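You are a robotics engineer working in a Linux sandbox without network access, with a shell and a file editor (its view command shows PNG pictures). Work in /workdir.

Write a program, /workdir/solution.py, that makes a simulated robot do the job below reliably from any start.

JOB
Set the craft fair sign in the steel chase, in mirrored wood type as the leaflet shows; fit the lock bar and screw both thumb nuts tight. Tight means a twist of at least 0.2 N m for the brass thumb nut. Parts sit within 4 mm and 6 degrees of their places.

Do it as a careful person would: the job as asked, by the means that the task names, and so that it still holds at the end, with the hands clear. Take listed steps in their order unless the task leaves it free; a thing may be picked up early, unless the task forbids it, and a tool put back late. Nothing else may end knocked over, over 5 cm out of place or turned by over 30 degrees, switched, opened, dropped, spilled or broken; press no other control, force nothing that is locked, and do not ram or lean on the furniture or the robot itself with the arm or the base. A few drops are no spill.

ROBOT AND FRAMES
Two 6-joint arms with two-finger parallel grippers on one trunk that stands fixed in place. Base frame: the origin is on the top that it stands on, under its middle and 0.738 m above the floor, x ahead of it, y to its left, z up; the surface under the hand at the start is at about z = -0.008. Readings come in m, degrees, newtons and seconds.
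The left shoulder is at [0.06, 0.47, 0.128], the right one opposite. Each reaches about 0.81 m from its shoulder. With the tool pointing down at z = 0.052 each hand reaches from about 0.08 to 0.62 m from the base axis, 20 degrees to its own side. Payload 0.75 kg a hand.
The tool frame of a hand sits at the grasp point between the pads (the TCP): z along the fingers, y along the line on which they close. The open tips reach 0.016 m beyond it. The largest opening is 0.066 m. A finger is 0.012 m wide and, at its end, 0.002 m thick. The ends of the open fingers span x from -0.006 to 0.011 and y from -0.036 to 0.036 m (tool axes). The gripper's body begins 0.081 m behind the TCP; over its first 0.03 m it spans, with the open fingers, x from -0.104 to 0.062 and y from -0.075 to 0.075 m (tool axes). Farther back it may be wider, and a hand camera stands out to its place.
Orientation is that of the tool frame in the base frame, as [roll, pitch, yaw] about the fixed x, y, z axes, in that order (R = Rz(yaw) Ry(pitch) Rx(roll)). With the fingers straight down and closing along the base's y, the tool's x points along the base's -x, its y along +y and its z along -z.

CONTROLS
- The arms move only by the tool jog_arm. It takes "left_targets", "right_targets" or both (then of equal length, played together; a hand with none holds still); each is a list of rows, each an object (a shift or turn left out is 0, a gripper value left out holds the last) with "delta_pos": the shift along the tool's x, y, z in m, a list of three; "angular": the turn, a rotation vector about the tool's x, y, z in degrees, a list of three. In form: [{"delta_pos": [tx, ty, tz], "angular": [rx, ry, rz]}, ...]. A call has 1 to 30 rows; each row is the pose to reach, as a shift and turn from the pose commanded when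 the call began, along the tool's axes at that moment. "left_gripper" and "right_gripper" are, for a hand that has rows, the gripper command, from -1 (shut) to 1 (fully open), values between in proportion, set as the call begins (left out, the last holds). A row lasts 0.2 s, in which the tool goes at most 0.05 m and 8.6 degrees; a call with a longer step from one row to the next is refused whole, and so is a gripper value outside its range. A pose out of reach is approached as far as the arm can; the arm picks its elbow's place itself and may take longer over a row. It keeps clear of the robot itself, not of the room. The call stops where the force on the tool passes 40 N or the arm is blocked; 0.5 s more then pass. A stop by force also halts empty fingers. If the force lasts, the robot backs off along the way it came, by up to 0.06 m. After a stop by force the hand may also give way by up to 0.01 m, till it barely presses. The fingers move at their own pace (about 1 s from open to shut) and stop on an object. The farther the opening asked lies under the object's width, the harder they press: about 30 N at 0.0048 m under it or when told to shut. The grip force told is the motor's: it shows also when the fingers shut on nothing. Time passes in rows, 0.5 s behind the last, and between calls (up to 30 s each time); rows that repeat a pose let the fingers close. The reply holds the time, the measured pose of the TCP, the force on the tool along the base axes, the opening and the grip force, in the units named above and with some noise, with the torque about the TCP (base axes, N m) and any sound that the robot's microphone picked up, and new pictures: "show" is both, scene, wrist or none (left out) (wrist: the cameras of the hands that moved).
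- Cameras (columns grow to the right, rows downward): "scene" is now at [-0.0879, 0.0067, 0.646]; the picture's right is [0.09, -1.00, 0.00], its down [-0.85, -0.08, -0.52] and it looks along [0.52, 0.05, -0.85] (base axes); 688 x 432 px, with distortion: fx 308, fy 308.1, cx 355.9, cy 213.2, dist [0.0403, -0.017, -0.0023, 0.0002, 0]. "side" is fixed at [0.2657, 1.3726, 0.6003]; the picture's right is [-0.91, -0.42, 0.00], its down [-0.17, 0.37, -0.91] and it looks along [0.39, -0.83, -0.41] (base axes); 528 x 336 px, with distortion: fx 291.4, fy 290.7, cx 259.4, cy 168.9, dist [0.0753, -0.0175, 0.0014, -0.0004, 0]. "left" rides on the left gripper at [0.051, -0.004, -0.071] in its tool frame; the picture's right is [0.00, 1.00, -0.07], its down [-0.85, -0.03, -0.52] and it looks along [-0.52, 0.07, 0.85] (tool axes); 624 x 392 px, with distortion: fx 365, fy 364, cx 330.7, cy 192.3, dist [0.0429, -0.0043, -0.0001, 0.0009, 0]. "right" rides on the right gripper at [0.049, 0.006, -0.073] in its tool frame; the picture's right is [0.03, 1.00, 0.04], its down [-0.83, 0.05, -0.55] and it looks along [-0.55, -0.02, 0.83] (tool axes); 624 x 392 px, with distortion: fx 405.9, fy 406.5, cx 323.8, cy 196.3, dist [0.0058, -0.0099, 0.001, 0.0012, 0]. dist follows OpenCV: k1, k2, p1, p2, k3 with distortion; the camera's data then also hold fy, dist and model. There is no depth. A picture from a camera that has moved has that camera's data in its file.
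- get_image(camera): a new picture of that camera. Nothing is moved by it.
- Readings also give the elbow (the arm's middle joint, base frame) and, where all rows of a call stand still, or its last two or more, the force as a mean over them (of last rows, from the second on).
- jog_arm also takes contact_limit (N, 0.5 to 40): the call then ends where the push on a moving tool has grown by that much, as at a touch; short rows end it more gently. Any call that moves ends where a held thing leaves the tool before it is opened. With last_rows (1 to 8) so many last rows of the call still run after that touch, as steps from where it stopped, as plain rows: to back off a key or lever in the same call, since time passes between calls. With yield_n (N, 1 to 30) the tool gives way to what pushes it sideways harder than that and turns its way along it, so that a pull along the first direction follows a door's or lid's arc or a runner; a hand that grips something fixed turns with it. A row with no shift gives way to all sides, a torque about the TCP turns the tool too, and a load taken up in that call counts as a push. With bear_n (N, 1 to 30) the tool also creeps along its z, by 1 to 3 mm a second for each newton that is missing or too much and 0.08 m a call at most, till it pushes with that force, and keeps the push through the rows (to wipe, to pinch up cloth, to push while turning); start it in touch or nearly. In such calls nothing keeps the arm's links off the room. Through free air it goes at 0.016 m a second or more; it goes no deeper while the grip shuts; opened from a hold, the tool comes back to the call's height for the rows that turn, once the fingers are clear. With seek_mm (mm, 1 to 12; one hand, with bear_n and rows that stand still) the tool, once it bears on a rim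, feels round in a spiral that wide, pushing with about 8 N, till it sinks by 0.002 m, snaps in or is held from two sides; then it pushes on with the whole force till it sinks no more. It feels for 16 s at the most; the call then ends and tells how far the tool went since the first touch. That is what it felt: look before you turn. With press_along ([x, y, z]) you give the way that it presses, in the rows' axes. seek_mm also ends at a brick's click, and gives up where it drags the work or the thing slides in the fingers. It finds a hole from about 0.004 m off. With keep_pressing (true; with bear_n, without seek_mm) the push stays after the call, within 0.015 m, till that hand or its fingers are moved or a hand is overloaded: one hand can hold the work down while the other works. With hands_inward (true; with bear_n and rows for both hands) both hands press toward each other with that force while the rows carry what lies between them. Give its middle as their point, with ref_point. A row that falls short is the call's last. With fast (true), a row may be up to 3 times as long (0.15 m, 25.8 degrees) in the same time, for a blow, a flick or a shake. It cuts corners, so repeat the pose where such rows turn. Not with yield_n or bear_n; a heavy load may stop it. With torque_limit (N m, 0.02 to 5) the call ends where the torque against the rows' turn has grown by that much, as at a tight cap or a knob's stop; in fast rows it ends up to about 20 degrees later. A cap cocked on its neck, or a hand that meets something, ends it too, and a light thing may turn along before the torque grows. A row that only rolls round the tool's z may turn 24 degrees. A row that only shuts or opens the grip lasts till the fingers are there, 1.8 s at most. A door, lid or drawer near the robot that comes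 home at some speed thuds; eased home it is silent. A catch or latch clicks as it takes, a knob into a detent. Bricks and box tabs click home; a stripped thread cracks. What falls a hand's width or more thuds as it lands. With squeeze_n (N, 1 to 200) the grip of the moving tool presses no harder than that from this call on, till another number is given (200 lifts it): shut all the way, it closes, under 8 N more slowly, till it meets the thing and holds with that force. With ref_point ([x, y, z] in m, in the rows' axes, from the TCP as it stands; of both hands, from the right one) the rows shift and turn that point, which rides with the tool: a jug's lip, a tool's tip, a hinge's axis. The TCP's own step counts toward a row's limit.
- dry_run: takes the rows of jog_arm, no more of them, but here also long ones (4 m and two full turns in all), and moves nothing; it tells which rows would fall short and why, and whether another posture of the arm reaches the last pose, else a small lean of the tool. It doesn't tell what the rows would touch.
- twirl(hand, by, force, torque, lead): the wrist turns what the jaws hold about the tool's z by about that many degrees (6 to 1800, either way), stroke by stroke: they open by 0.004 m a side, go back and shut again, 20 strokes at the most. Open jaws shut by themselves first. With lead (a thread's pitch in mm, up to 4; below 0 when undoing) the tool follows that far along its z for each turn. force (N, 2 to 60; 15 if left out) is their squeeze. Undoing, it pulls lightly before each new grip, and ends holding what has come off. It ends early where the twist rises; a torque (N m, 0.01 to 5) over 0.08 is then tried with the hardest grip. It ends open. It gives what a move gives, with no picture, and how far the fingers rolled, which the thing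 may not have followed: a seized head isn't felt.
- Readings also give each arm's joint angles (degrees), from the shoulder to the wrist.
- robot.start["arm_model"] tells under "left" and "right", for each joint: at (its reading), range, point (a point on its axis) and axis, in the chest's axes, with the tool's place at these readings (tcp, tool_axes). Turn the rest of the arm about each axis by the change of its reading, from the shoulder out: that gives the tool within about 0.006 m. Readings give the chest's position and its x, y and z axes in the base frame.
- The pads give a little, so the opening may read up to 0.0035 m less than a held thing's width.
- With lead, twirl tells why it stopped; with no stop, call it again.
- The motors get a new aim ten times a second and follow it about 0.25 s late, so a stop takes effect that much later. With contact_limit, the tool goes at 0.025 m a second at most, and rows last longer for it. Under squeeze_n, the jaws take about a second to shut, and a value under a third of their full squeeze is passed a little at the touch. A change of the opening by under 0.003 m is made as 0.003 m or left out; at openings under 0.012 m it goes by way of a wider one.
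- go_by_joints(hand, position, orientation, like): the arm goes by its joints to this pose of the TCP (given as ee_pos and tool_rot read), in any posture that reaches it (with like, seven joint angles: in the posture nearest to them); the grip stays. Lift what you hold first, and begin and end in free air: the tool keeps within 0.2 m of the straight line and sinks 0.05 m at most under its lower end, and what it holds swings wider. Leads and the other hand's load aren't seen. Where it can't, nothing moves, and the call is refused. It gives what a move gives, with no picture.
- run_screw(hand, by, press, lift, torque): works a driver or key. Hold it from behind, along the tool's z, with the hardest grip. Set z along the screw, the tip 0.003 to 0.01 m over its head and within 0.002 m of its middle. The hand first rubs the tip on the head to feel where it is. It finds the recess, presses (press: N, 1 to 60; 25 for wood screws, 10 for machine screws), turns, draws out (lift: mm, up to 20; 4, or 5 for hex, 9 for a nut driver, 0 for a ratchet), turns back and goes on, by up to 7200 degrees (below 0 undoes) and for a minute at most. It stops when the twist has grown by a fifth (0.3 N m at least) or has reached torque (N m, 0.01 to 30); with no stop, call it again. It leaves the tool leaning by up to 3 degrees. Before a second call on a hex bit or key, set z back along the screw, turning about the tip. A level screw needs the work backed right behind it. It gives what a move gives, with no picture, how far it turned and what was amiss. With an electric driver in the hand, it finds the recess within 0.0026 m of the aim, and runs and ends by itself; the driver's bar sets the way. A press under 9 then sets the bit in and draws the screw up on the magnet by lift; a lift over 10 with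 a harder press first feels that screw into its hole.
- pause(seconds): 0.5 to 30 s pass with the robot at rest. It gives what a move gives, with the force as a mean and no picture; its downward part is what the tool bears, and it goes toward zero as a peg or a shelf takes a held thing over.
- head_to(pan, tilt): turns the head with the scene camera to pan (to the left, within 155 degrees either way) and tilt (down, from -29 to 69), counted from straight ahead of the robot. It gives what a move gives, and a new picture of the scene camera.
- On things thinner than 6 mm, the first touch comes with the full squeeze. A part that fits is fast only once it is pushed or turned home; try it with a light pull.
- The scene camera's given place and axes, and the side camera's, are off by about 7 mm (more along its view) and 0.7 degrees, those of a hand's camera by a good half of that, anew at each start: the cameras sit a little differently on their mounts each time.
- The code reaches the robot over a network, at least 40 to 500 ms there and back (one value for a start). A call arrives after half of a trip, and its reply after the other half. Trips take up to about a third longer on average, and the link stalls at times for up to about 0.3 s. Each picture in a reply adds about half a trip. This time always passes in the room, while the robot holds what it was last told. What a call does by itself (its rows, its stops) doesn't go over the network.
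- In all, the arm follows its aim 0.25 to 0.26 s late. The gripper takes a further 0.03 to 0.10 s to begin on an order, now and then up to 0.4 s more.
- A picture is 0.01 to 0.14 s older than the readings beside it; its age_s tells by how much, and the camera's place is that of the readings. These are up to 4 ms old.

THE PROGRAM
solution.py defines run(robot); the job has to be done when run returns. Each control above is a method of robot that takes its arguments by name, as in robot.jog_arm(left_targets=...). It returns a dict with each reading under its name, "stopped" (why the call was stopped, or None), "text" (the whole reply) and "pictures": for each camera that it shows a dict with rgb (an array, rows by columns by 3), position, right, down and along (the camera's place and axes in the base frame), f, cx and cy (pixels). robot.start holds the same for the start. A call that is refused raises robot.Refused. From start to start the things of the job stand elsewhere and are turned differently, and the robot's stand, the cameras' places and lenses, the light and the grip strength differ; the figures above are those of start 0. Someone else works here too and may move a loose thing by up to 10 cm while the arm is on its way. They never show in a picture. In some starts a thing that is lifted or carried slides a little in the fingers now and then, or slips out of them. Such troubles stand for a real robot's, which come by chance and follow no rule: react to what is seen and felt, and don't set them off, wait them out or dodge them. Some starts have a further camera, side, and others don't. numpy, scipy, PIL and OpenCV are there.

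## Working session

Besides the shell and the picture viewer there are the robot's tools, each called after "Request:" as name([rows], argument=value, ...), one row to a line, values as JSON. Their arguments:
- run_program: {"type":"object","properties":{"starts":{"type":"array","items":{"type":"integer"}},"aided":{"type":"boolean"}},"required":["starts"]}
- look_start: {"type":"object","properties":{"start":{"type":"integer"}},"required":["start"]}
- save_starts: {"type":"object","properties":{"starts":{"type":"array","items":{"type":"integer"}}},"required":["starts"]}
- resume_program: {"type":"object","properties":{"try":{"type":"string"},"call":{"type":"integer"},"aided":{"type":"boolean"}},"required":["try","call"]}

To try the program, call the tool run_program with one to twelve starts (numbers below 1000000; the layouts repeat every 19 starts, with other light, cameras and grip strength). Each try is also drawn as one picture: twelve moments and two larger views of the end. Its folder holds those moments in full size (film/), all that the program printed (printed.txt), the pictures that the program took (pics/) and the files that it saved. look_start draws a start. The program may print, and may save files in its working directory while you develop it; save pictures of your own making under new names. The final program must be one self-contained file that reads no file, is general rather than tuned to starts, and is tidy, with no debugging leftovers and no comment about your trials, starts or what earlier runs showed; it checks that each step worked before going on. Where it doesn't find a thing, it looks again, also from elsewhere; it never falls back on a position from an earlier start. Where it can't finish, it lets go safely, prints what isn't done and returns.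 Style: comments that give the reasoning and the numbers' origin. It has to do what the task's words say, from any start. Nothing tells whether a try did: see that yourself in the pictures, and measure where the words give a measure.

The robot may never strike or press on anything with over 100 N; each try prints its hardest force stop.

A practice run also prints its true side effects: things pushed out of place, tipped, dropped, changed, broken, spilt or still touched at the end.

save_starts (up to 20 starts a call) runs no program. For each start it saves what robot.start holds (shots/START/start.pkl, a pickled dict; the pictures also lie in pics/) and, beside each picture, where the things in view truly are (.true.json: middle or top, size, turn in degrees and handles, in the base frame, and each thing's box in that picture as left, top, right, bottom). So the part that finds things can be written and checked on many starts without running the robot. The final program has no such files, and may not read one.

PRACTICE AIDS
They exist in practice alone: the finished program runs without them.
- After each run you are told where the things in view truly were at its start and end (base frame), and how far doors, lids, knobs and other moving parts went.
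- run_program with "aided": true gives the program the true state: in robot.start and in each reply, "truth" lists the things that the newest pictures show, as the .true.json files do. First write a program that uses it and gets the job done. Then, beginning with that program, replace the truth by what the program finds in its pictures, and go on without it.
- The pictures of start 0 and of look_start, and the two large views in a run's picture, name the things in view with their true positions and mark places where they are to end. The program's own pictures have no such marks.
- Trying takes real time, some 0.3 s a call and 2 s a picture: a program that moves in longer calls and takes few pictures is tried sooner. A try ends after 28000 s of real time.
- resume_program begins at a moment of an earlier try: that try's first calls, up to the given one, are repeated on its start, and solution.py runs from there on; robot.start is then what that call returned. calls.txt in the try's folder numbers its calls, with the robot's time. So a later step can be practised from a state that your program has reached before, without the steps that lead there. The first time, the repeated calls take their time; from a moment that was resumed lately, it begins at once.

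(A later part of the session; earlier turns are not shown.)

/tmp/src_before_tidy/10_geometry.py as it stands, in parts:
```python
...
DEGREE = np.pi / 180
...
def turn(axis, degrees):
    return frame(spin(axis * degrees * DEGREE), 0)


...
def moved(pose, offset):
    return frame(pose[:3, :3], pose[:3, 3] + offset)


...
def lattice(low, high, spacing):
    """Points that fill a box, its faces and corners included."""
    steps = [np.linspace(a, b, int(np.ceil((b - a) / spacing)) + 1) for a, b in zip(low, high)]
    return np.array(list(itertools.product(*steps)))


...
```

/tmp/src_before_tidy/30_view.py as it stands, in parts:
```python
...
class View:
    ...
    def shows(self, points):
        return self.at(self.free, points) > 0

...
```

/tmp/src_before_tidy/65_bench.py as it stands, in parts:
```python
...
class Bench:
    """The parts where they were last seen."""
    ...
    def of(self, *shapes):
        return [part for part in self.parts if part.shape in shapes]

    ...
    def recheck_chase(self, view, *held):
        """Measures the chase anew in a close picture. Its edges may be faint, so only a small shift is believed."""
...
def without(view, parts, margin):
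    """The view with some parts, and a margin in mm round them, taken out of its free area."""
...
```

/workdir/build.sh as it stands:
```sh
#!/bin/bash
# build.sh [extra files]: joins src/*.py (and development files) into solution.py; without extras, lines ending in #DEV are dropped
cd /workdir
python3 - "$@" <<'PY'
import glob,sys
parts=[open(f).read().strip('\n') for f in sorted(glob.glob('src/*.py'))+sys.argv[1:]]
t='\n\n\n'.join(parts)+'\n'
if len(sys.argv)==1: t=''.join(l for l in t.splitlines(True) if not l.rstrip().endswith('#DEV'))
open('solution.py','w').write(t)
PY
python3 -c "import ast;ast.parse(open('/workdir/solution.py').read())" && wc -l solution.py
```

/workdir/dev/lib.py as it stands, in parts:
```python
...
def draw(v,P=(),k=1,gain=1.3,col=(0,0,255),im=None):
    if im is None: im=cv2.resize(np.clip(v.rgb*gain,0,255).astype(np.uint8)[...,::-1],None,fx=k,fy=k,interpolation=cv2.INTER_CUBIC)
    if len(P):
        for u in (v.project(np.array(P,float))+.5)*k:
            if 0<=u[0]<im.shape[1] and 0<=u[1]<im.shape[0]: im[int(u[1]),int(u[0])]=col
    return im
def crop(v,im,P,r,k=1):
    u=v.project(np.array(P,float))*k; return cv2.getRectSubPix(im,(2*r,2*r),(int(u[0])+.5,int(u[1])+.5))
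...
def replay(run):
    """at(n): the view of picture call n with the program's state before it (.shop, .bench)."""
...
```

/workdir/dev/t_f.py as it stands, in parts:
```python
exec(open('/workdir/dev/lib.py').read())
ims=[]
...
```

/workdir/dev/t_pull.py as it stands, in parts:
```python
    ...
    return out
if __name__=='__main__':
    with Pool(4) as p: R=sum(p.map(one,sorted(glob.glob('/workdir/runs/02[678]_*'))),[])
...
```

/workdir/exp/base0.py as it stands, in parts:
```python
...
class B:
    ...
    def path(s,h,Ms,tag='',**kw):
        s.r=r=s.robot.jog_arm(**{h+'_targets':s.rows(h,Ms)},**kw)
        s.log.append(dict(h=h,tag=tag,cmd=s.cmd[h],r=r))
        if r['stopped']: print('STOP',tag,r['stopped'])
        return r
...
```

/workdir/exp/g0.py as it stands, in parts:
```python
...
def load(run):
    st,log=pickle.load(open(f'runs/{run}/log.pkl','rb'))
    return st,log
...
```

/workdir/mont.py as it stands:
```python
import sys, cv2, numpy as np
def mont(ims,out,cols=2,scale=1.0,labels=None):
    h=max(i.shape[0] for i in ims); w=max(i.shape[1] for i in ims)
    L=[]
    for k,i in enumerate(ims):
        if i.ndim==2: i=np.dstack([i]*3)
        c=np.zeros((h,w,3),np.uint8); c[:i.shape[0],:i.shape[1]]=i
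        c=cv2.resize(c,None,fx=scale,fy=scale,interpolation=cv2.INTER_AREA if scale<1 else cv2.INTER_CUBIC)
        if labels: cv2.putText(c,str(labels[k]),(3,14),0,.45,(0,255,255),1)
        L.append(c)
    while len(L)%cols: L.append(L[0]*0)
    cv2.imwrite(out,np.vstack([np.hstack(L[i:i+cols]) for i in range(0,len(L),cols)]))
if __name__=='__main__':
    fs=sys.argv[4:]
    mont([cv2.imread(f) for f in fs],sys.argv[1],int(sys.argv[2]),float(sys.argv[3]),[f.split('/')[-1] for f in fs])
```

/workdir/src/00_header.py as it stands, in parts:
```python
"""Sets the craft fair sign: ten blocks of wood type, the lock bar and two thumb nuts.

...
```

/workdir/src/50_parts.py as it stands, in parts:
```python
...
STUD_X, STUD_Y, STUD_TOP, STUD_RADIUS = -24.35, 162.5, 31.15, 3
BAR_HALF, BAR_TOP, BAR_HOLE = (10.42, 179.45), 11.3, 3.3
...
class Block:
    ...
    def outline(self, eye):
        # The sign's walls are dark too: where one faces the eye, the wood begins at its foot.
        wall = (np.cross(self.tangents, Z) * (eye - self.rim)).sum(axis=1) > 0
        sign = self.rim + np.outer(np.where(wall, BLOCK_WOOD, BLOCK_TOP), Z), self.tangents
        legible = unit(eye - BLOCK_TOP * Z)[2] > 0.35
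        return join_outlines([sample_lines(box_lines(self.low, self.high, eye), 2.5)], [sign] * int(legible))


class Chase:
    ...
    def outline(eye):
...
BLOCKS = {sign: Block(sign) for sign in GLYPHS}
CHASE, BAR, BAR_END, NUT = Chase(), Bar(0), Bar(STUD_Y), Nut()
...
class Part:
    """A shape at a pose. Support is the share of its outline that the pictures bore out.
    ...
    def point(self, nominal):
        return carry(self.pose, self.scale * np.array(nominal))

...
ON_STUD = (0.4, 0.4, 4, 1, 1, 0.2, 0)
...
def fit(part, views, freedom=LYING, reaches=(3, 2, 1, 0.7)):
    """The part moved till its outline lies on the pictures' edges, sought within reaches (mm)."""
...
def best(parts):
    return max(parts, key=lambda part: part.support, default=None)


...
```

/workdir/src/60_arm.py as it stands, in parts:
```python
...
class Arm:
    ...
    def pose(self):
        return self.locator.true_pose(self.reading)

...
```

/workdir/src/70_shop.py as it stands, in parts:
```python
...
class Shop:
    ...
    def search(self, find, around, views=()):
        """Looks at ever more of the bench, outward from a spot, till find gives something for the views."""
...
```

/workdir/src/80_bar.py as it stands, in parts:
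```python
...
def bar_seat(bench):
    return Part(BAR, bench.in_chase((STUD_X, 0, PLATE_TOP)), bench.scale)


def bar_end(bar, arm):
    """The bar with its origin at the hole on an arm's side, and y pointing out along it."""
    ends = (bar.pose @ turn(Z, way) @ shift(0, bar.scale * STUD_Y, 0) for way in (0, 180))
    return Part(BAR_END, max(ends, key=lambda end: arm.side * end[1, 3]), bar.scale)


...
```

View /workdir/v/m.png

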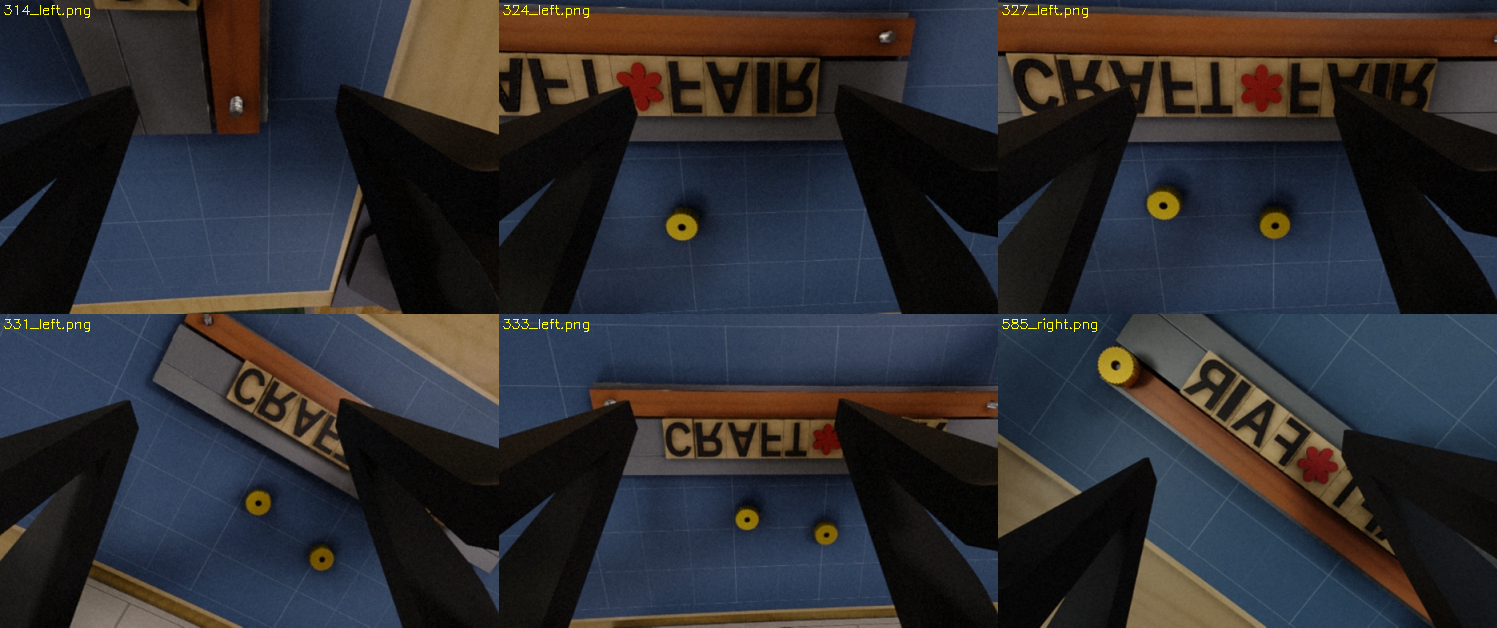

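```bash
cd /workdir && grep -ah "seated" runs/02[5-8]_*/notes.txt runs/032_*/notes.txt | awk '{print $NF}' | sort -n | tr '\n' ' '; echo; grep -ah "seated" runs/02[5-8]_*/notes.txt runs/032_*/notes.txt | tr -d '[]' | awk '{print $5}' | sort -n | tr '\n' ' '; ./build.sh dev/rec.py
```

```text
0.50 0.52 0.53 0.55 0.56 0.56 0.57 0.57 0.58 0.58 0.59 0.60 0.60 0.62 0.62 0.62 0.62 0.62 0.63 0.63 0.63 0.63 0.63 0.63 0.63 0.64 0.64 0.64 0.64 0.65 0.65 0.65 0.66 0.66 0.66 0.66 0.66 0.66 0.67 0.67 0.67 0.67 0.67 0.67 0.67 0.67 0.68 0.68 0.68 0.68 0.68 0.68 0.68 0.69 0.70 0.70 0.70 0.71 0.71 0.72 0.72 0.72 0.73 0.73 0.73 0.74 0.75 0.75 0.76 0.77 0.78 0.78 0.79 0.79 
-0.88 -0.43 -0.41 -0.34 -0.32 -0.29 -0.27 -0.21 -0.17 -0.15 -0.13 -0.05 -0.05 -0.04 -0.01 0. 0.01 0.02 0.04 0.04 0.06 0.06 0.08 0.1 0.16 0.22 0.24 0.24 0.26 0.26 0.29 0.29 0.3 0.31 0.33 0.34 0.35 0.36 0.36 0.38 0.41 0.42 0.42 0.48 0.49 0.52 0.57 0.66 0.67 0.67 0.67 0.68 0.68 0.69 0.72 0.76 0.79 0.81 0.82 0.85 0.89 0.94 0.95 0.95 1. 1.04 1.11 1.19 1.23 1.27 1.49 1.53 1.87 16.36 2662 solution.py
```

Request:
run_program(starts=[1001,1007], aided=true)

```text
start 1001: the simulator could not run this start; take another

start 1007: the simulator could not run this start; take another
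```

```bash
cd /workdir; ls runs | tail -4; df -h /workdir | tail -1; du -sh runs; cat > dev/t_seat.py <<'EOF'
exec(open('/workdir/dev/lib.py').read())
NOTES=False
from multiprocessing import Pool
def one(d):
    run=os.path.basename(d);L=[l.split() for l in open(d+'/notes.txt',errors='ignore')]
    ns=[(int(l[0]),float(l[-1])) for l in L if len(l)>2 and l[1]=='seated']
    ins=[int(l[0]) for l in L if len(l)>2 and l[1]=='whole']
    if not ns: return []
    at=replay(run);out=[]
    def slim(v):
        v.shop=None;v.side=v.arm.side;v.arm=None;v.rgb=v.rgb.astype(np.uint8);v.__dict__.pop('tint',None);return v
    def parts(b): return [(getattr(p.shape,'sign',p.shape.name),p.pose,p.scale) for p in b.parts]
    for n,s in ns:
        v=at(n);b=v.bench;b.recheck_chase(v,bar_seat(b));v.bench=None
        out.append(('close',run,n,s,[slim(v)],parts(b)))
    for n in ins:
        V=[at(k) for k in [c for c in at.calls if c<=n][-3:]]
        for v in V: v.bench=None
        out.append(('before' if n<ns[0][0] else 'after',run,n,0,[slim(v) for v in V],parts(at.shop(n,n+1).bench)))
    return out
if __name__=='__main__':
    with Pool(4) as p: R=sum(p.map(one,sorted(glob.glob('/workdir/runs/02[5678]_*')+glob.glob('/workdir/runs/032_*'))),[])
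    pickle.dump(R,open('/workdir/v/seat.pkl','wb'));print(len(R))
EOF
time python3 dev/t_seat.py
```

```text
034_start1008
034_start1009
034_start1010
034_start1011
/dev/vda        252G  8.2G   74G  10% /
5.6G	runs
199
real	0m25.239s
user	0m38.899s
sys	0m4.423s
```

```bash
cd /workdir && cat > dev/t_seat2.py <<'EOF'
exec(open('/workdir/dev/lib.py').read())
NOTES=False
R=pickle.load(open('/workdir/v/seat.pkl','rb'))
def mk(P):
    b=Bench();b.parts=[Part({'chase':CHASE,'lock bar':BAR,'thumb nut':NUT,**BLOCKS}[k],p.copy(),s) for k,p,s in P];return b
class A:
    def __init__(s,side): s.side=side
for r in R:
    for v in r[4]: v.rgb=v.rgb.astype(np.float32)
if __name__=='__main__':
    rows=[]
    for kind,run,n,s,V,P in R:
        if kind!='close': continue
        b=mk(P);v=V[0];seat=bar_end(bar_seat(b),A(v.side))
        end=best(fit(replace(seat,pose=moved(seat.pose,h*Z)),[v],ON_STUD) for h in range(0,25,4))
        h=end.pose[2,3]-seat.pose[2,3]
        rows.append((end.support,h,f'{run} {n} {end.support:.2f} h{h:.1f}',crop(v,draw(v,end.outline(v)[0],2,1.5,(0,255,0)),seat.point((0,-10,11)),150,2)))
    pickd=sorted(rows,key=lambda r:r[0])[:8]+sorted(rows,key=lambda r:-r[1])[:7]
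    mont([r[3] for r in pickd],'v/m.png',5,1,[r[2] for r in pickd])
EOF
python3 dev/t_seat2.py
```

```text
(no output)
```

View /workdir/v/m.png

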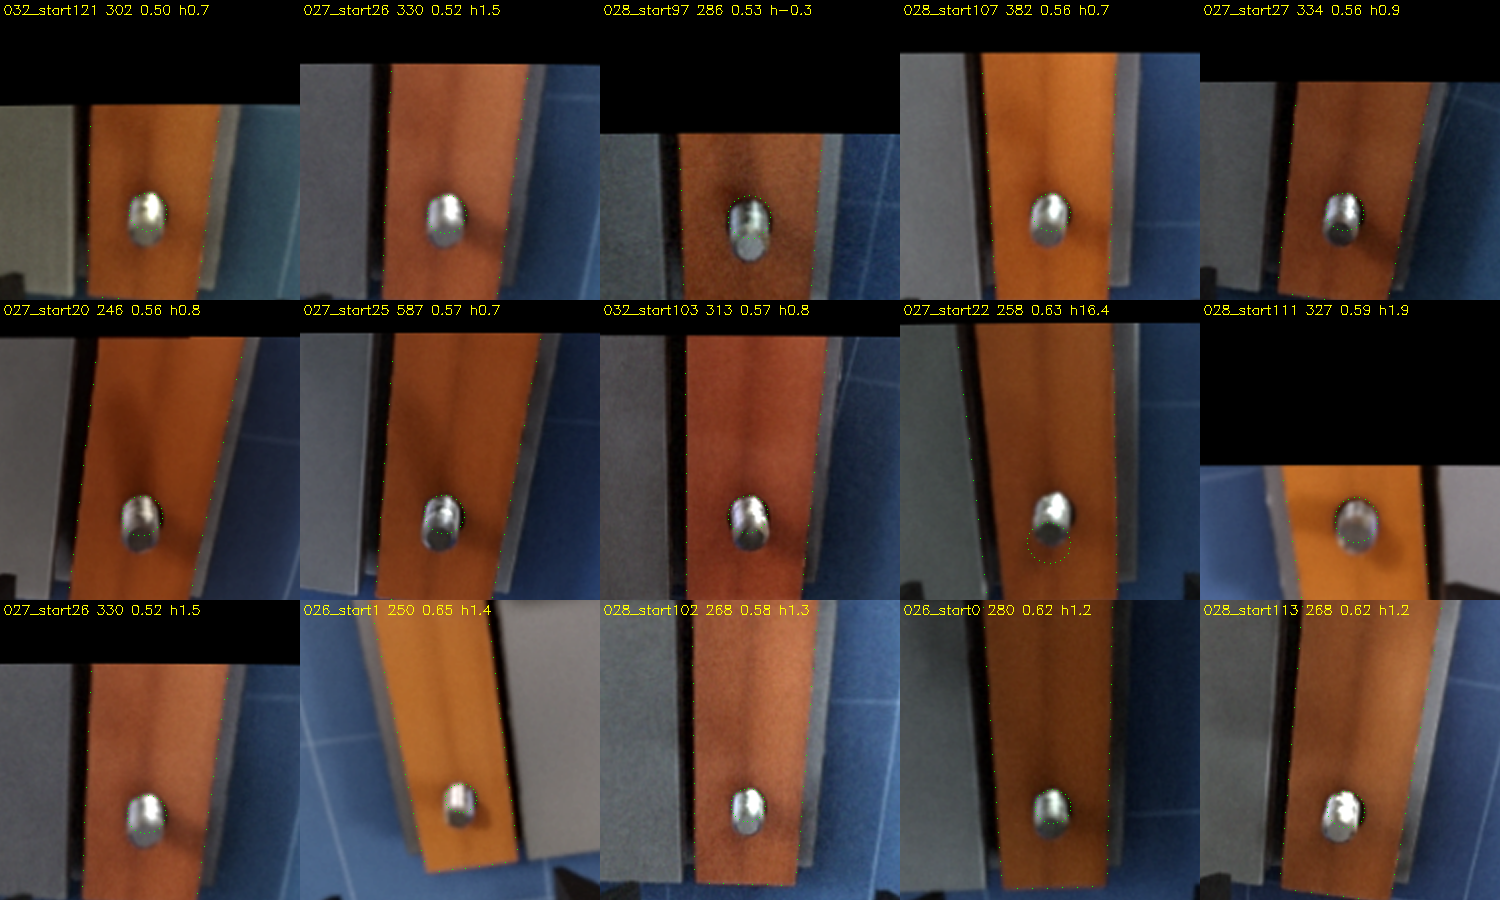

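```bash
cd /workdir && cat > dev/t_seat3.py <<'EOF'
__name__='x';exec(open('/workdir/dev/t_seat2.py').read());__name__='__main__'
from multiprocessing import Pool
def one(i):
    kind,run,n,s,V,P=R[i];b=mk(P);seat=replace(bar_seat(b),unread=True)
    V=[without(v,b.blocks+b.of(NUT),0) for v in V]
    def guess(a,c): return replace(seat,pose=moved(seat.pose,(a+c)/2*Z)@turn(X,(a-c)/(2*STUD_Y)/DEGREE))
    F=[fit(guess(a,c),V,ON_STUD) for a,c in itertools.product((0,7,14),repeat=2)]
    hs=lambda f:np.array([f.point((0,y,0))[2]-seat.pose[2,3] for y in BAR.holes])
    f=best(F);alt=max([g.support for g in F if abs(hs(g)-hs(f)).max()>2],default=0)
    top=f.point(lattice((-5,-150,BAR_TOP),(5,150,BAR_TOP),10))
    t=np.concatenate([v.at(v.tint,top)[v.shows(top),0] for v in V])
    return f'{kind} {f.support:.2f} alt {alt:.2f} h {hs(f).round(1)} tint {np.median(t):.2f} n{len(t)} {run} {n}'
with Pool(4) as p: O=p.map(one,[i for i,r in enumerate(R) if r[0]!='close'])
A_=sorted(o for o in O if o.startswith('after'));B=sorted(o for o in O if o.startswith('before'))
print(len(A_),len(B));print('\n'.join(A_[:14]+A_[-3:]+B[-8:]))
import re
H=np.array([[float(x) for x in re.search(r'\[(.*)\]',o).group(1).split()] for o in A_]);print(np.sort(H.ravel()))
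print(sorted(float(o.split('tint')[1].split()[0]) for o in A_)[-10:],sorted(float(o.split('tint')[1].split()[0]) for o in B)[:10])
print(sorted(round(float(o.split()[1])-float(o.split()[3]),2) for o in A_)[:10])
EOF
time OMP_NUM_THREADS=1 python3 dev/t_seat3.py
```

```text
76 49
after 0.49 alt 0.46 h [2.8 2.6] tint -0.46 n100 028_start97 550
after 0.54 alt 0.53 h [12.7  1.7] tint -0.48 n100 032_start121 586
after 0.57 alt 0.57 h [3.2 0.3] tint -0.46 n120 026_start4 774
after 0.58 alt 0.57 h [-7.1  0.7] tint -0.47 n110 027_start26 441
after 0.59 alt 0.55 h [ 5.3 -0.2] tint -0.58 n129 032_start124 489
after 0.65 alt 0.64 h [ 6.9 10.8] tint -0.57 n92 027_start28 598
after 0.67 alt 0.63 h [2.5 3.1] tint -0.52 n142 027_start26 545
after 0.67 alt 0.64 h [9.5 8.8] tint -0.56 n99 028_start102 488
after 0.68 alt 0.67 h [ 3.4 12.1] tint -0.49 n91 028_start107 618
after 0.73 alt 0.55 h [1.  3.2] tint -0.49 n130 027_start30 538
after 0.73 alt 0.67 h [0.1 1. ] tint -0.52 n136 027_start23 500
after 0.75 alt 0.70 h [ 4.  11.4] tint -0.45 n116 028_start113 510
after 0.76 alt 0.75 h [-0.3 -6.7] tint -0.65 n121 027_start29 406
after 0.76 alt 0.75 h [-9.4 -8.3] tint -0.50 n157 027_start19 482
after 0.94 alt 0.93 h [ 1.6 -0.1] tint -0.55 n118 032_start111 472
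after 0.94 alt 0.93 h [-5.4 -1.4] tint -0.52 n153 028_start108 477
after 0.94 alt 0.93 h [1.3 1.1] tint -0.57 n140 027_start22 529
before 0.49 alt 0.49 h [6.9 3.5] tint 0.03 n124 027_start27 234
before 0.50 alt 0.49 h [12.3 18.7] tint -0.01 n143 028_start110 306
before 0.52 alt 0.51 h [12.9 14.1] tint 0.06 n146 027_start19 242
before 0.53 alt 0.52 h [15.9 18.2] tint -0.01 n141 032_start110 312
before 0.54 alt 0.49 h [20.  22.4] tint -0.08 n103 028_start105 285
before 0.55 alt 0.54 h [1.8 9.4] tint 0.00 n144 032_start124 312
before 0.58 alt 0.57 h [ 8.5 -0.9] tint -0.01 n132 027_start26 301
before 0.62 alt 0.54 h [26.6 24.5] tint -0.02 n100 027_start29 279
[-13.  -12.  -10.   -9.8  -9.5  -9.4  -9.   -8.9  -8.8  -8.3  -7.7  -7.3  -7.2  -7.1  -7.   -7.   -7.   -6.8  -6.7  -6.7  -6.7  -6.6  -6.2  -6.2  -5.9  -5.8  -5.7  -5.6  -5.6  -5.5  -5.4  -5.4  -5.4
  -5.3  -5.2  -5.   -5.   -4.7  -4.6  -4.4  -4.3  -4.3  -4.2  -4.2  -4.   -3.8  -3.7  -3.7  -3.3  -3.1  -2.9  -2.7  -2.7  -2.4  -2.2  -2.2  -2.   -1.7  -1.6  -1.4  -1.4  -1.3  -1.3  -1.2  -1.1  -1.1
  -1.1  -1.   -0.9  -0.8  -0.6  -0.5  -0.5  -0.5  -0.4  -0.3  -0.2  -0.2  -0.1  -0.1  -0.1  -0.1  -0.1  -0.   -0.    0.   -0.    0.1   0.1   0.1   0.3   0.4   0.4   0.5   0.5   0.5   0.5   0.5   0.6
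   0.7   0.7   0.7   0.7   0.8   0.8   0.8   0.9   0.9   1.    1.    1.    1.    1.1   1.2   1.2   1.3   1.3   1.3   1.4   1.6   1.7   1.8   1.8   1.9   2.1   2.1   2.2   2.2   2.4   2.5   2.6   2.7
   2.8   3.1   3.2   3.2   3.4   3.4   3.5   4.    4.4   4.8   5.3   6.9   8.8   9.5  10.8  10.9  11.4  12.1  12.7  15.3]
[-0.48, -0.47, -0.47, -0.47, -0.46, -0.46, -0.45, -0.45, -0.44, -0.43] [-0.12, -0.1, -0.1, -0.08, -0.08, -0.08, -0.05, -0.05, -0.05, -0.04]
[0.0, 0.0, 0.0, 0.0, 0.0, 0.0, 0.0, 0.0, 0.0, 0.0]
real	0m14.167s
user	0m21.314s
sys	0m2.765s
```

```bash
cd /workdir && cat > dev/t_seat4.py <<'EOF'
__name__='x';exec(open('/workdir/dev/t_seat2.py').read())
O={'close':[],'before':[]}
for kind,run,n,s,V,P in R:
    if kind=='after': continue
    b=mk(P)
    for v in V:
      for side in ([v.side] if kind=='close' else (1,-1)):
        end=bar_end(bar_seat(b),A(side));top=end.point(lattice((-7,-25,BAR_TOP),(7,12,BAR_TOP),3));sh=v.shows(top)
        if sh.mean()>.3: t=v.at(v.tint,top)[sh,0];O[kind].append((np.mean(t<-.28),np.median(t)))
for k,o in O.items(): o=np.array(o);print(k,len(o),np.sort(o[:,0])[[0,1,2,3,-4,-3,-2,-1]],np.sort(o[:,1])[[0,1,2,3,-4,-3,-2,-1]])
EOF
python3 dev/t_seat4.py
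F="runs/02[6-8]_*/notes.txt runs/032_*/notes.txt"
for k in " end \[" " end None" "whole chase" ; do echo "$k: $(grep -ah "$k" $F | awk '{print $NF}' | sort -n | head -12 | tr '\n' ' ')"; done
echo "mount: $(grep -ah " mount" $F | awk '{print $(NF-1)}' | sort -n | head -12 | tr '\n' ' ')"
echo "chase>40: $(grep -ah "   chase" $F | awk '$NF>40{print $(NF-1)}' | sort -n | head -22 | tr '\n' ' ')"
python3 - <<'EOF'
import glob,collections
H=collections.defaultdict(list)
for f in glob.glob('/workdir/runs/02[6-8]_*/notes.txt')+glob.glob('/workdir/runs/032_*/notes.txt'):
    k=''
    for l in open(f,errors='ignore'):
        w=l.split()
        if len(w)<2: continue
        if w[1]=='move': k=('nut' if 'nut' in l else 'bar1' if 'bar' in l else 'block')+('' if 'True' in l else '_stage')
        if w[1]=='end': k='barend'
        if w[1]=='held': H[k].append(0 if w[-1]=='None' else float(w[-1]))
for k,v in H.items(): print(k,len(v),sorted(v)[:20])
EOF
```

```text
close 74 [0.87 0.87 0.87 0.87 0.94 0.94 0.94 0.95] [-0.88 -0.83 -0.82 -0.77 -0.46 -0.45 -0.42 -0.42]
before 127 [0. 0. 0. 0. 0. 0. 0. 0.] [-0.13 -0.11 -0.1  -0.07  0.09  0.1   0.1   0.11]
 end \[: 0.91 0.92 0.92 0.93 0.94 0.95 0.95 0.95 0.95 0.95 0.96 0.96 
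 end None: 
whole chase: 0.55 0.59 0.61 0.67 0.68 0.68 0.69 0.69 0.70 0.70 0.70 0.71 
mount: 1.00 1.00 1.00 1.00 1.00 1.00 1.00 1.00 1.00 1.00 1.00 1.00 
chase>40: 0.29 0.31 0.32 0.32 0.32 0.33 0.35 0.36 0.40 0.50 0.52 0.53 0.53 0.55 0.59 0.61 0.61 0.63 0.63 0.63 0.63 0.64 
block 385 [0.65, 0.66, 0.67, 0.68, 0.68, 0.68, 0.69, 0.69, 0.7, 0.7, 0.71, 0.71, 0.71, 0.72, 0.72, 0.72, 0.72, 0.72, 0.72, 0.72]
block_stage 105 [0, 0, 0.64, 0.65, 0.66, 0.66, 0.66, 0.67, 0.69, 0.71, 0.71, 0.71, 0.72, 0.73, 0.73, 0.74, 0.74, 0.74, 0.74, 0.74]
barend 229 [0.75, 0.75, 0.77, 0.77, 0.78, 0.78, 0.79, 0.79, 0.79, 0.79, 0.8, 0.8, 0.81, 0.81, 0.82, 0.82, 0.82, 0.82, 0.82, 0.82]
nut 254 [0.76, 0.76, 0.78, 0.78, 0.79, 0.8, 0.8, 0.8, 0.8, 0.8, 0.8, 0.81, 0.81, 0.82, 0.82, 0.82, 0.83, 0.83, 0.83, 0.83]
nut_stage 26 [0, 0.62, 0.63, 0.72, 0.75, 0.76, 0.84, 0.89, 0.89, 0.9, 0.9, 0.91, 0.91, 0.92, 0.92, 0.93, 0.93, 0.93, 0.93, 0.94]
```

```bash
cd /workdir && python3 - <<'EOF'
import glob,json
fs=sorted(glob.glob('runs/034_start1007/pics/*.json'),key=lambda f:int(f.split('/')[-1].split('_')[0]))
import numpy as np
out=[]
for f in fs[24:]:
    j=json.load(open(f));p=np.array(j['position']);a=np.array(j['along'])-.24*np.array(j['down']);h=p+a*(0.02-p[2])/a[2]
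    n=f.split('/')[-1][:-5];out.append(f"{n.split('_')[0]}{n.split('_')[1][0]}:{h[0]*100:.0f},{h[1]*100:.0f},{p[2]*100:.0f}")
print(' '.join(out))
EOF
```

```text
059r:19,-1,30 062r:18,-18,16 069r:39,-2,15 075r:39,-2,15 079l:36,-1,15 086l:31,21,15 093l:31,21,15 097l:22,44,15 105l:31,19,15 112l:31,19,15 114l:26,32,15 123l:30,18,15 130l:30,18,15 133l:29,47,15 140l:31,14,15 147l:31,14,15 152r:10,-27,16 155r:9,-27,30 159r:10,-27,16 162r:9,-27,30 166r:10,-27,16 169r:9,-27,30 173r:11,-27,16 176r:9,-27,30 180r:10,-27,16 183r:9,-27,30 185r:5,-26,30 189r:10,-27,16 192r:8,-27,30 196r:11,-27,16 199r:9,-27,30 202r:10,-27,16 206r:9,-27,30 208r:5,-26,30 211r:10,-27,16 215r:9,-27,30 218r:11,-27,16 221r:9,-27,30 225r:10,-27,16 228r:9,-27,30 231r:10,-27,16 235r:9,-27,30 238r:10,-27,16 241r:9,-27,30 245r:10,-27,16 248r:9,-27,30 251r:10,-27,16 255r:9,-27,30 258r:10,-27,16 261r:9,-27,30 263r:5,-24,30 267r:10,-27,16 270r:9,-27,30 273r:10,-27,16 276r:9,-27,30 280r:10,-27,16 283r:9,-27,30 286r:10,-27,16 289r:9,-27,30 293r:10,-27,16 296r:9,-27,30 299r:10,-27,16 302r:9,-27,30 304r:5,-26,30 308r:10,-27,16 311r:9,-26,30 314r:10,-27,16 317r:9,-27,30 321r:10,-27,16 324r:9,-27,30 327r:10,-27,16 330r:9,-27,30 332r:5,-26,30 336r:10,-27,16 339r:9,-27,30 342r:10,-27,16 345r:9,-27,30 348r:10,-27,16 352r:9,-27,30 355r:10,-27,16 358r:9,-27,30 361r:10,-27,16 364r:9,-26,30 368r:10,-27,16 371r:9,-27,30 374r:10,-27,16 377r:9,-27,30 380r:10,-27,16 384r:9,-26,30 387r:10,-27,16 390r:9,-27,30 393r:10,-27,16 396r:9,-27,30 400r:10,-27,16 403r:9,-27,30 406r:10,-27,16 409r:9,-27,30 412r:10,-27,16 415r:9,-26,30 419r:10,-27,16 422r:9,-27,30 425r:10,-27,16 428r:9,-27,30 430r:5,-24,30 433r:10,-27,16 436r:9,-27,30 440r:10,-27,16 443r:9,-27,30 446r:10,-27,16 449r:9,-26,30 452r:10,-27,16 455r:9,-26,30 459r:10,-27,16 462r:9,-26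,30 465r:10,-27,16 468r:9,-26,30 471r:10,-27,16 474r:9,-27,30 477r:10,-27,16 481r:9,-26,30 484r:10,-27,16 487r:9,-26,30 489r:6,-30,30 492r:10,-27,16 495r:9,-26,30 498r:10,-27,16 501r:9,-26,30 505r:10,-27,16 508r:9,-26,30 511r:10,-27,16 514r:9,-26,30 517r:10,-27,16 521l:15,54,29 523l:28,54,29 525l:40,54,28 527l:41,38,29 529l:28,38,29 533l:15,37,28 535l:15,21,28 537l:27,21,28 539l:40,22,28 541l:40,5,29 543l:27,5,28 545l:15,5,28 548r:13,-12,29 550r:25,-12,29 552r:38,-11,29 554r:38,-27,29 556r:25,-27,29 558r:13,-28,29 560r:15,-28,13 567r:31,16,14 573r:31,15,14 576l:46,31,15 582l:30,9,15 588l:30,9,16 592r:27,-24,14 599r:31,10,15 605r:31,10,16 607r:29,6,22 610r:30,-32,16 616r:30,6,16 627r:30,7,16 629r:29,6,22 631r:29,4,22 633r:25,-27,15 640r:30,4,16 646r:30,4,16 648r:29,1,22 652l:28,41,15 659l:29,-1,15 666l:29,-1,16 668l:30,4,16 675l:30,4,15 678l:29,2,15 685l:30,2,15 687l:30,19,22 689l:30,12,22 691l:29,2,22 696l:22,24,15 697r:19,-11,15 702l:29,26,14 703r:24,-8,15 705l:29,25,13 706r:25,-7,13 713l:29,25,12 714r:25,-7,12 718l:29,26,15 719r:24,-8,15 723l:46,25,15 730l:29,26,16 732l:29,25,13 737l:29,25,12 740l:29,26,16 742l:29,27,16 744l:30,25,12 752l:30,25,12 760l:29,25,12 768l:30,25,12 776l:30,25,12 785l:30,25,12 793l:30,25,12 801l:30,25,12 817l:30,25,12 834l:30,25,12 848l:30,25,12 867l:30,19,22 869l:30,12,22 871l:29,2,22 875r:45,-8,15 881r:24,-9,16 883r:25,-7,13 889r:25,-6,12 892r:24,-9,16 896r:22,-7,16 898r:25,-6,12 905r:25,-6,12 916r:25,-6,12 924r:25,-6,12 932r:25,-6,12 942r:25,-6,12 951r:25,-6,12 959r:25,-6,13 985r:25,-6,12 1001r:24,-6,12 1015r:24,-6,12 1033l:30,19,22 1035l:30,12,22 1037l:29,2,22
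```

```bash
cd /workdir && ls && wc -l src/* && cat src/80_bar.py
```

```text
build.sh
dev
exp
lay.py
mont.py
pics
runs
shots
solution.py
src
start0
v
    21 src/00_header.py
    92 src/10_geometry.py
    75 src/20_kinematics.py
   177 src/30_view.py
   201 src/40_locate.py
   276 src/50_parts.py
   369 src/55_find.py
   199 src/60_arm.py
   219 src/65_bench.py
   144 src/70_shop.py
   327 src/72_handle.py
   151 src/75_type.py
   121 src/80_bar.py
   156 src/85_nuts.py
    51 src/90_run.py
  2579 total
# ------------------------------------------------------------------------------------------------
# Fitting the lock bar
# ------------------------------------------------------------------------------------------------

# Each hand takes the bar at one hole, so that its camera sees that hole and the chase round its
# stud. The fingertips are this high up the bar.
BAR_GRIP = 4
# Between the bar and the end blocks there is no room for a finger. So the bar is let go this high
# over the plate, with the studs right through it, and slides down the rest of the way.
BAR_DROP = RAIL_TOP - PLATE_TOP - BAR_GRIP + 2.5


def bar_seat(bench):
    return Part(BAR, bench.in_chase((STUD_X, 0, PLATE_TOP)), bench.scale)


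def bar_end(bar, arm):
    """The bar with its origin at the hole on an arm's side, and y pointing out along it."""
    ends = (bar.pose @ turn(Z, way) @ shift(0, bar.scale * STUD_Y, 0) for way in (0, 180))
    return Part(BAR_END, max(ends, key=lambda end: arm.side * end[1, 3]), bar.scale)


def end_move(bench, arm, end):
    """The best way for a hand to take its end of the bar to its stud, if there is one."""
    seat = bar_end(bar_seat(bench), arm)
    tools = (tool_at(end.point((BAR_GRIP + abs(tilt) / 20) * Z), -end.pose[:3, 0], tilt) for tilt in SMALL_TILTS)
    moves = [Move(arm, end, tool, end.scale * 2 * BAR_HALF[0], seat.pose, bench.chase) for tool in tools]
    moves = [move for move in moves if move.possible(bench, move.tool, bench.of(BAR))
             and move.possible(bench, move.there((BAR_DROP + 1) * Z), bench.of(BAR))]
    return min(moves, key=lambda move: move.cost, default=None)


def bar_moves(bench, arms, bar):
    """A move for each hand, if the bar lies flat and about along the chase, and both can get at it."""
    if bar.lean > 8 or abs(bar.pose[:3, 1] @ bench.chase.pose[:3, 1]) < np.cos(25 * DEGREE):
        return None
    moves = [end_move(bench, arm, bar_end(bar, arm)) for arm in arms]
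    return moves if all(moves) else None


def bar_fitted(bench):
    return any(norm(bar.middle - bar_seat(bench).middle) < 2 for bar in bench.of(BAR))


def approach_bar(shop, moves):
    """Brings both hands over the bar and gives their moves from a close look; None if it is gone."""
    # From their parking places the hands can't cross.
    for arm in shop.arms:
        shop.park(arm)
    for move in moves:
        shop.move(move.arm, backed_off(move.tool), FULL_OPENING)
    closer = []
    for move in moves:
        view = move.arm.look()
        end = seen_again(move.part, view)
        note('  end', end and six(gap(move.part.pose, end.pose)), end and end.support)  #DEV
        closer.append(end and end_move(shop.bench, move.arm, levelled(end, view)))
    return closer if all(closer) else None


def thread_bar(shop, moves):
    """Carries the gripped bar over the studs and lowers it onto them; False if that fails."""
    rig, rise = shop.rig, shop.bench.scale * (STUD_TOP - PLATE_TOP)
    if not (rig.glide({move.arm: [above(move.tool), move.there((rise + 20) * Z)] for move in moves})
            and all(check_grip(shop, move) for move in moves) and slip_on(shop, moves, rise, 5)):
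        return False
    rig.glide({move.arm: [move.there(BAR_DROP * Z)] for move in moves}, 2)
    note('  down', *[m.error for m in moves])  #DEV
    return all(move.error[2] < BAR_DROP + 4 for move in moves)


def bar_height(shop, move):
    """How far one end of the bar on the studs is over the plate; None if it isn't there."""
    view = move.arm.look()
    shop.bench.recheck_chase(view, bar_seat(shop.bench))
    seat = bar_end(bar_seat(shop.bench), move.arm)
    end = best(fit(replace(seat, pose=moved(seat.pose, height * Z)), [view], ON_STUD) for height in range(0, 25, 4))
    note('  seated', six(gap(seat.pose, end.pose)), end.support)  #DEV
    return end.pose[2, 3] - seat.pose[2, 3] if end.support > 0.5 else None


def press_bar(shop, moves):
    """Presses down a bar that hangs on the studs, with shut fingers 22 mm inside each stud."""
    tools = {}
    for move in moves:
        spot = bar_end(bar_seat(shop.bench), move.arm).point((-2, -22, BAR_TOP - BAR_GRIP - 3))
        tools[move.arm] = move.there(spot - move.target[:3, 3])
    shop.rig.grip(shop.arms, 0)
    shop.rig.glide({arm: [above(tool), tool] for arm, tool in tools.items()}, 3)
    shop.rig.glide({arm: [above(tool)] for arm, tool in tools.items()})
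    shop.rig.grip(shop.arms, FULL_OPENING)


def fit_bar(shop):
    """Takes the next step toward having the bar on the studs."""
    bench = shop.bench
    if not bench.of(BAR):
        bench.parts += filter(None, [shop.search(lambda views: find_bar(views, bench.scale), shop.last_spot)])
    if not bench.of(BAR):
        raise Stuck("the lock bar was not found")
    bar = bench.of(BAR)[0]

    def both_hands(on, part):
        return bar_moves(on, shop.arms, part)

    if not (moves := both_hands(bench, bar)):
        if move := approach(shop, bar, lambda: staging_move(shop, bar, bar_seat(bench).middle, both_hands)):
            stage(shop, move)
        return
    moves = approach_bar(shop, moves)
    bench.strike(bar)
    if moves and take(shop, *moves) and thread_bar(shop, moves):
        let_go(shop, *moves)
        for _ in range(3):
            heights = [bar_height(shop, move) for move in moves]
            if None in heights:
                break
            if max(heights) < 2:
                bench.note(bar_seat(bench))
                break
            press_bar(shop, moves)
```

```bash
cd /workdir && cat build.sh dev/ed.py dev/sum.sh dev/lib.py; ls runs | tail -30
```

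```text
#!/bin/bash
# build.sh [extra files]: joins src/*.py (and development files) into solution.py; without extras, lines ending in #DEV are dropped
cd /workdir
python3 - "$@" <<'PY'
import glob,sys
parts=[open(f).read().strip('\n') for f in sorted(glob.glob('src/*.py'))+sys.argv[1:]]
t='\n\n\n'.join(parts)+'\n'
if len(sys.argv)==1: t=''.join(l for l in t.splitlines(True) if not l.rstrip().endswith('#DEV'))
open('solution.py','w').write(t)
PY
python3 -c "import ast;ast.parse(open('/workdir/solution.py').read())" && wc -l solution.py
def sub(f,a,b):
    import glob;f=glob.glob(f'/workdir/src/{f}*')[0] if '/' not in f else f
    s=open(f).read(); assert s.count(a)==1,(f,a,s.count(a)); open(f,'w').write(s.replace(a,b))
def between(f,a,b,new):
    import glob;f=glob.glob(f'/workdir/src/{f}*')[0] if '/' not in f else f
    s=open(f).read(); i=s.index(a); j=s.index(b,i) if b else len(s); open(f,'w').write(s[:i]+new+s[j:])
#!/bin/bash
# sum.sh run...: the notable lines of runs
for r in "$@"; do for d in /workdir/runs/$r; do echo "== $(basename $d) $(cat $d/printed.txt | cut -c1-60) | pecks $(grep -ac 'on stud' $d/notes.txt) search $(grep -ac 'search' $d/notes.txt) moves $(grep -ac ' move ' $d/notes.txt) strokes $(grep -ac 'stroke' $d/notes.txt) | $(awk '/twist/{printf "%s ",$3} /move thumb/{printf "/ "}' $d/notes.txt)"
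grep -aE "GONE|PUT|MISS|  >|STUCK|WAY|SLIP|REFUSED|None|False \[ ?0\.|CHASE|Error" $d/notes.txt | grep -av "torque grew" | cut -c1-${W:-130} | head -${N:-12}; done; done
import glob,pickle,time,sys,os
sys.path.insert(0,'/workdir')
for _f in sorted(glob.glob('/workdir/src/*.py')): exec(compile(open(_f).read(),_f,'exec'))
from mont import mont
from lay import things
np.set_printoptions(precision=2,suppress=True,linewidth=200)
SIDES={'left':1,'right':-1}
def rpose(r,h): return frame(Rotation.from_euler('xyz',r[h+'_tool_rot'],degrees=True).as_matrix(),1000*np.array(r[h+'_ee_pos']))
def truth_board(s):
    for k in (s%19,s%19+19,s%19+38):
        b=[t for t in things(k) if 'board' in t['name']]
        if b: b=b[0];return shift(*np.array([*b['centre'][:2],b['foot_top_z'][1]])*1000)@turn(Z,b['yaw']+90)
def oldviews(run,tags=('survey',)):
    st,log=pickle.load(open(f'/workdir/runs/{run}/log.pkl','rb')); out=[];L={}
    for h in SIDES:
        V=[]
        for l in log:
            if l['h']==h and l['r'].get('pictures') and h in l['r']['pictures'] and l['tag'] in set(tags)|{'survey'}:
                v=View(l['r']['pictures'][h],rpose(l['r'],h),1000*l['r'][h+'_width']);v.tag=l['tag'];v.h=h;v.truth=l['r'].get('truth',[]);V.append(v)
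        L[h]=Locator(Linkage(SIDES[h])); assert L[h].calibrate([v for v in V if v.tag=='survey'])
        for v in V:
            if v.tag!='survey': v.ok=L[h].locate(v)
        out+=V
    return out,L
def sixfmt(d): return np.round(np.r_[d[:3],d[3:6]/DEGREE],2)
def draw(v,P=(),k=1,gain=1.3,col=(0,0,255),im=None):
    if im is None: im=cv2.resize(np.clip(v.rgb*gain,0,255).astype(np.uint8)[...,::-1],None,fx=k,fy=k,interpolation=cv2.INTER_CUBIC)
    if len(P):
        for u in (v.project(np.array(P,float))+.5)*k:
            if 0<=u[0]<im.shape[1] and 0<=u[1]<im.shape[0]: im[int(u[1]),int(u[0])]=col
    return im
def crop(v,im,P,r,k=1):
    u=v.project(np.array(P,float))*k; return cv2.getRectSubPix(im,(2*r,2*r),(int(u[0])+.5,int(u[1])+.5))
OLD=[('005_start0',0),('005_start2',2),('005_start5',5),('008_start6',6),('008_start7',7),('008_start10',10),('008_start12',12),('008_start15',15),('008_start16',16)]
def yawof(p): return np.degrees(np.arctan2(p.pose[1,0],p.pose[0,0]))
def cached(run):
    f=f'/workdir/v/views_{run}.pkl'
    if not os.path.exists(f):
        V,L=oldviews(run,('tilted','oblique','close'))
        for v in V: v.__dict__.pop('tint',None)
        pickle.dump((V,L),open(f,'wb'))
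    return pickle.load(open(f,'rb'))
def tparts(s,T=None):
    I=inverse(truth_board(s)); b=np.degrees(np.arctan2(I[1,0],I[0,0]))
    return [(t['name'],carry(I,np.array(t['centre'])*1000),t['yaw']+b,t['tilt']) for t in (T or things(s)) if 'yaw' in t]
def six(d): return sixfmt(d)
def note(*a):
    if NOTES: print(*('%.2f'%x if isinstance(x,float) else x for x in a))
NOTES=True
def records(run):
    out=[];f=open(glob.glob(f'/workdir/runs/{run}/rec.pkl')[0],'rb')
    while True:
        try: out.append(pickle.load(f))
        except (EOFError,pickle.UnpicklingError): return out
def decode(r): return {**r,'pictures':{k:{**p,'rgb':cv2.imdecode(p['rgb'],1)} for k,p in r['pictures'].items()}}
class Halt(BaseException): pass
class Replay:
    class Refused(Exception): pass
    def __init__(s,R,stop): s.R=R;s.n=0;s.stop=stop;s.start=decode(R[0][2])
    def __getattr__(s,name):
        def f(**kw):
            s.n+=1
            if s.n>s.stop or s.n>=len(s.R): raise Halt
            n,k,r=s.R[s.n]
            if n!=name or set(k)!=set(kw): print('diverged at',s.n);raise Halt
            if isinstance(r,str): raise s.Refused(r)
            return decode(r)
        return f
_src=open('/workdir/dev/rec.py').read();exec(_src[_src.index('def restore'):_src.index('run=recorded(run)')])
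def replay(run):
    """at(n): the view of picture call n with the program's state before it (.shop, .bench)."""
    d=glob.glob(f'/workdir/runs/{run}')[0];R=records(run)
    def snap(n): return next((r['snap'] for _,_,r in R[n:] if isinstance(r,dict) and r['snap'] and r['snap'][0]),None) or pickle.load(open(d+'/last.pkl','rb'))
    def shop_at(n,k=None):
        shop=Shop(Replay(R,0));shop.rig.reply=R[n][2];restore(shop,snap(k or n));return shop
    def at(n,h=None):
        r=decode(R[n][2]);h=h or list(r['pictures'])[0];i=h=='right';v=View(r['pictures'][h],rpose(r,h),1000*r[h+'_width'])
        v.shop=shop_at(n);v.bench=v.shop.bench;v.arm=v.shop.arms[i];v.ok=v.arm.locator.locate(v);v.tool=v.arm.pose;v.h=h;v.n=n;v.truth=r.get('truth',[]);return v
    at.calls=[n for n,(_,_,r) in enumerate(R) if n and isinstance(r,dict) and r['pictures']];at.R=R;at.shop=shop_at;at.snap=snap
    return at
028_start107
028_start108
028_start109
028_start110
028_start111
028_start112
028_start113
028_start97
029_start110
030_start110
031_start110
032_start103
032_start110
032_start111
032_start120
032_start121
032_start124
033_start111
034_start1000
034_start1001
034_start1002
034_start1003
034_start1004
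034_start1005
034_start1006
034_start1007
034_start1008
034_start1009
034_start1010
034_start1011
```

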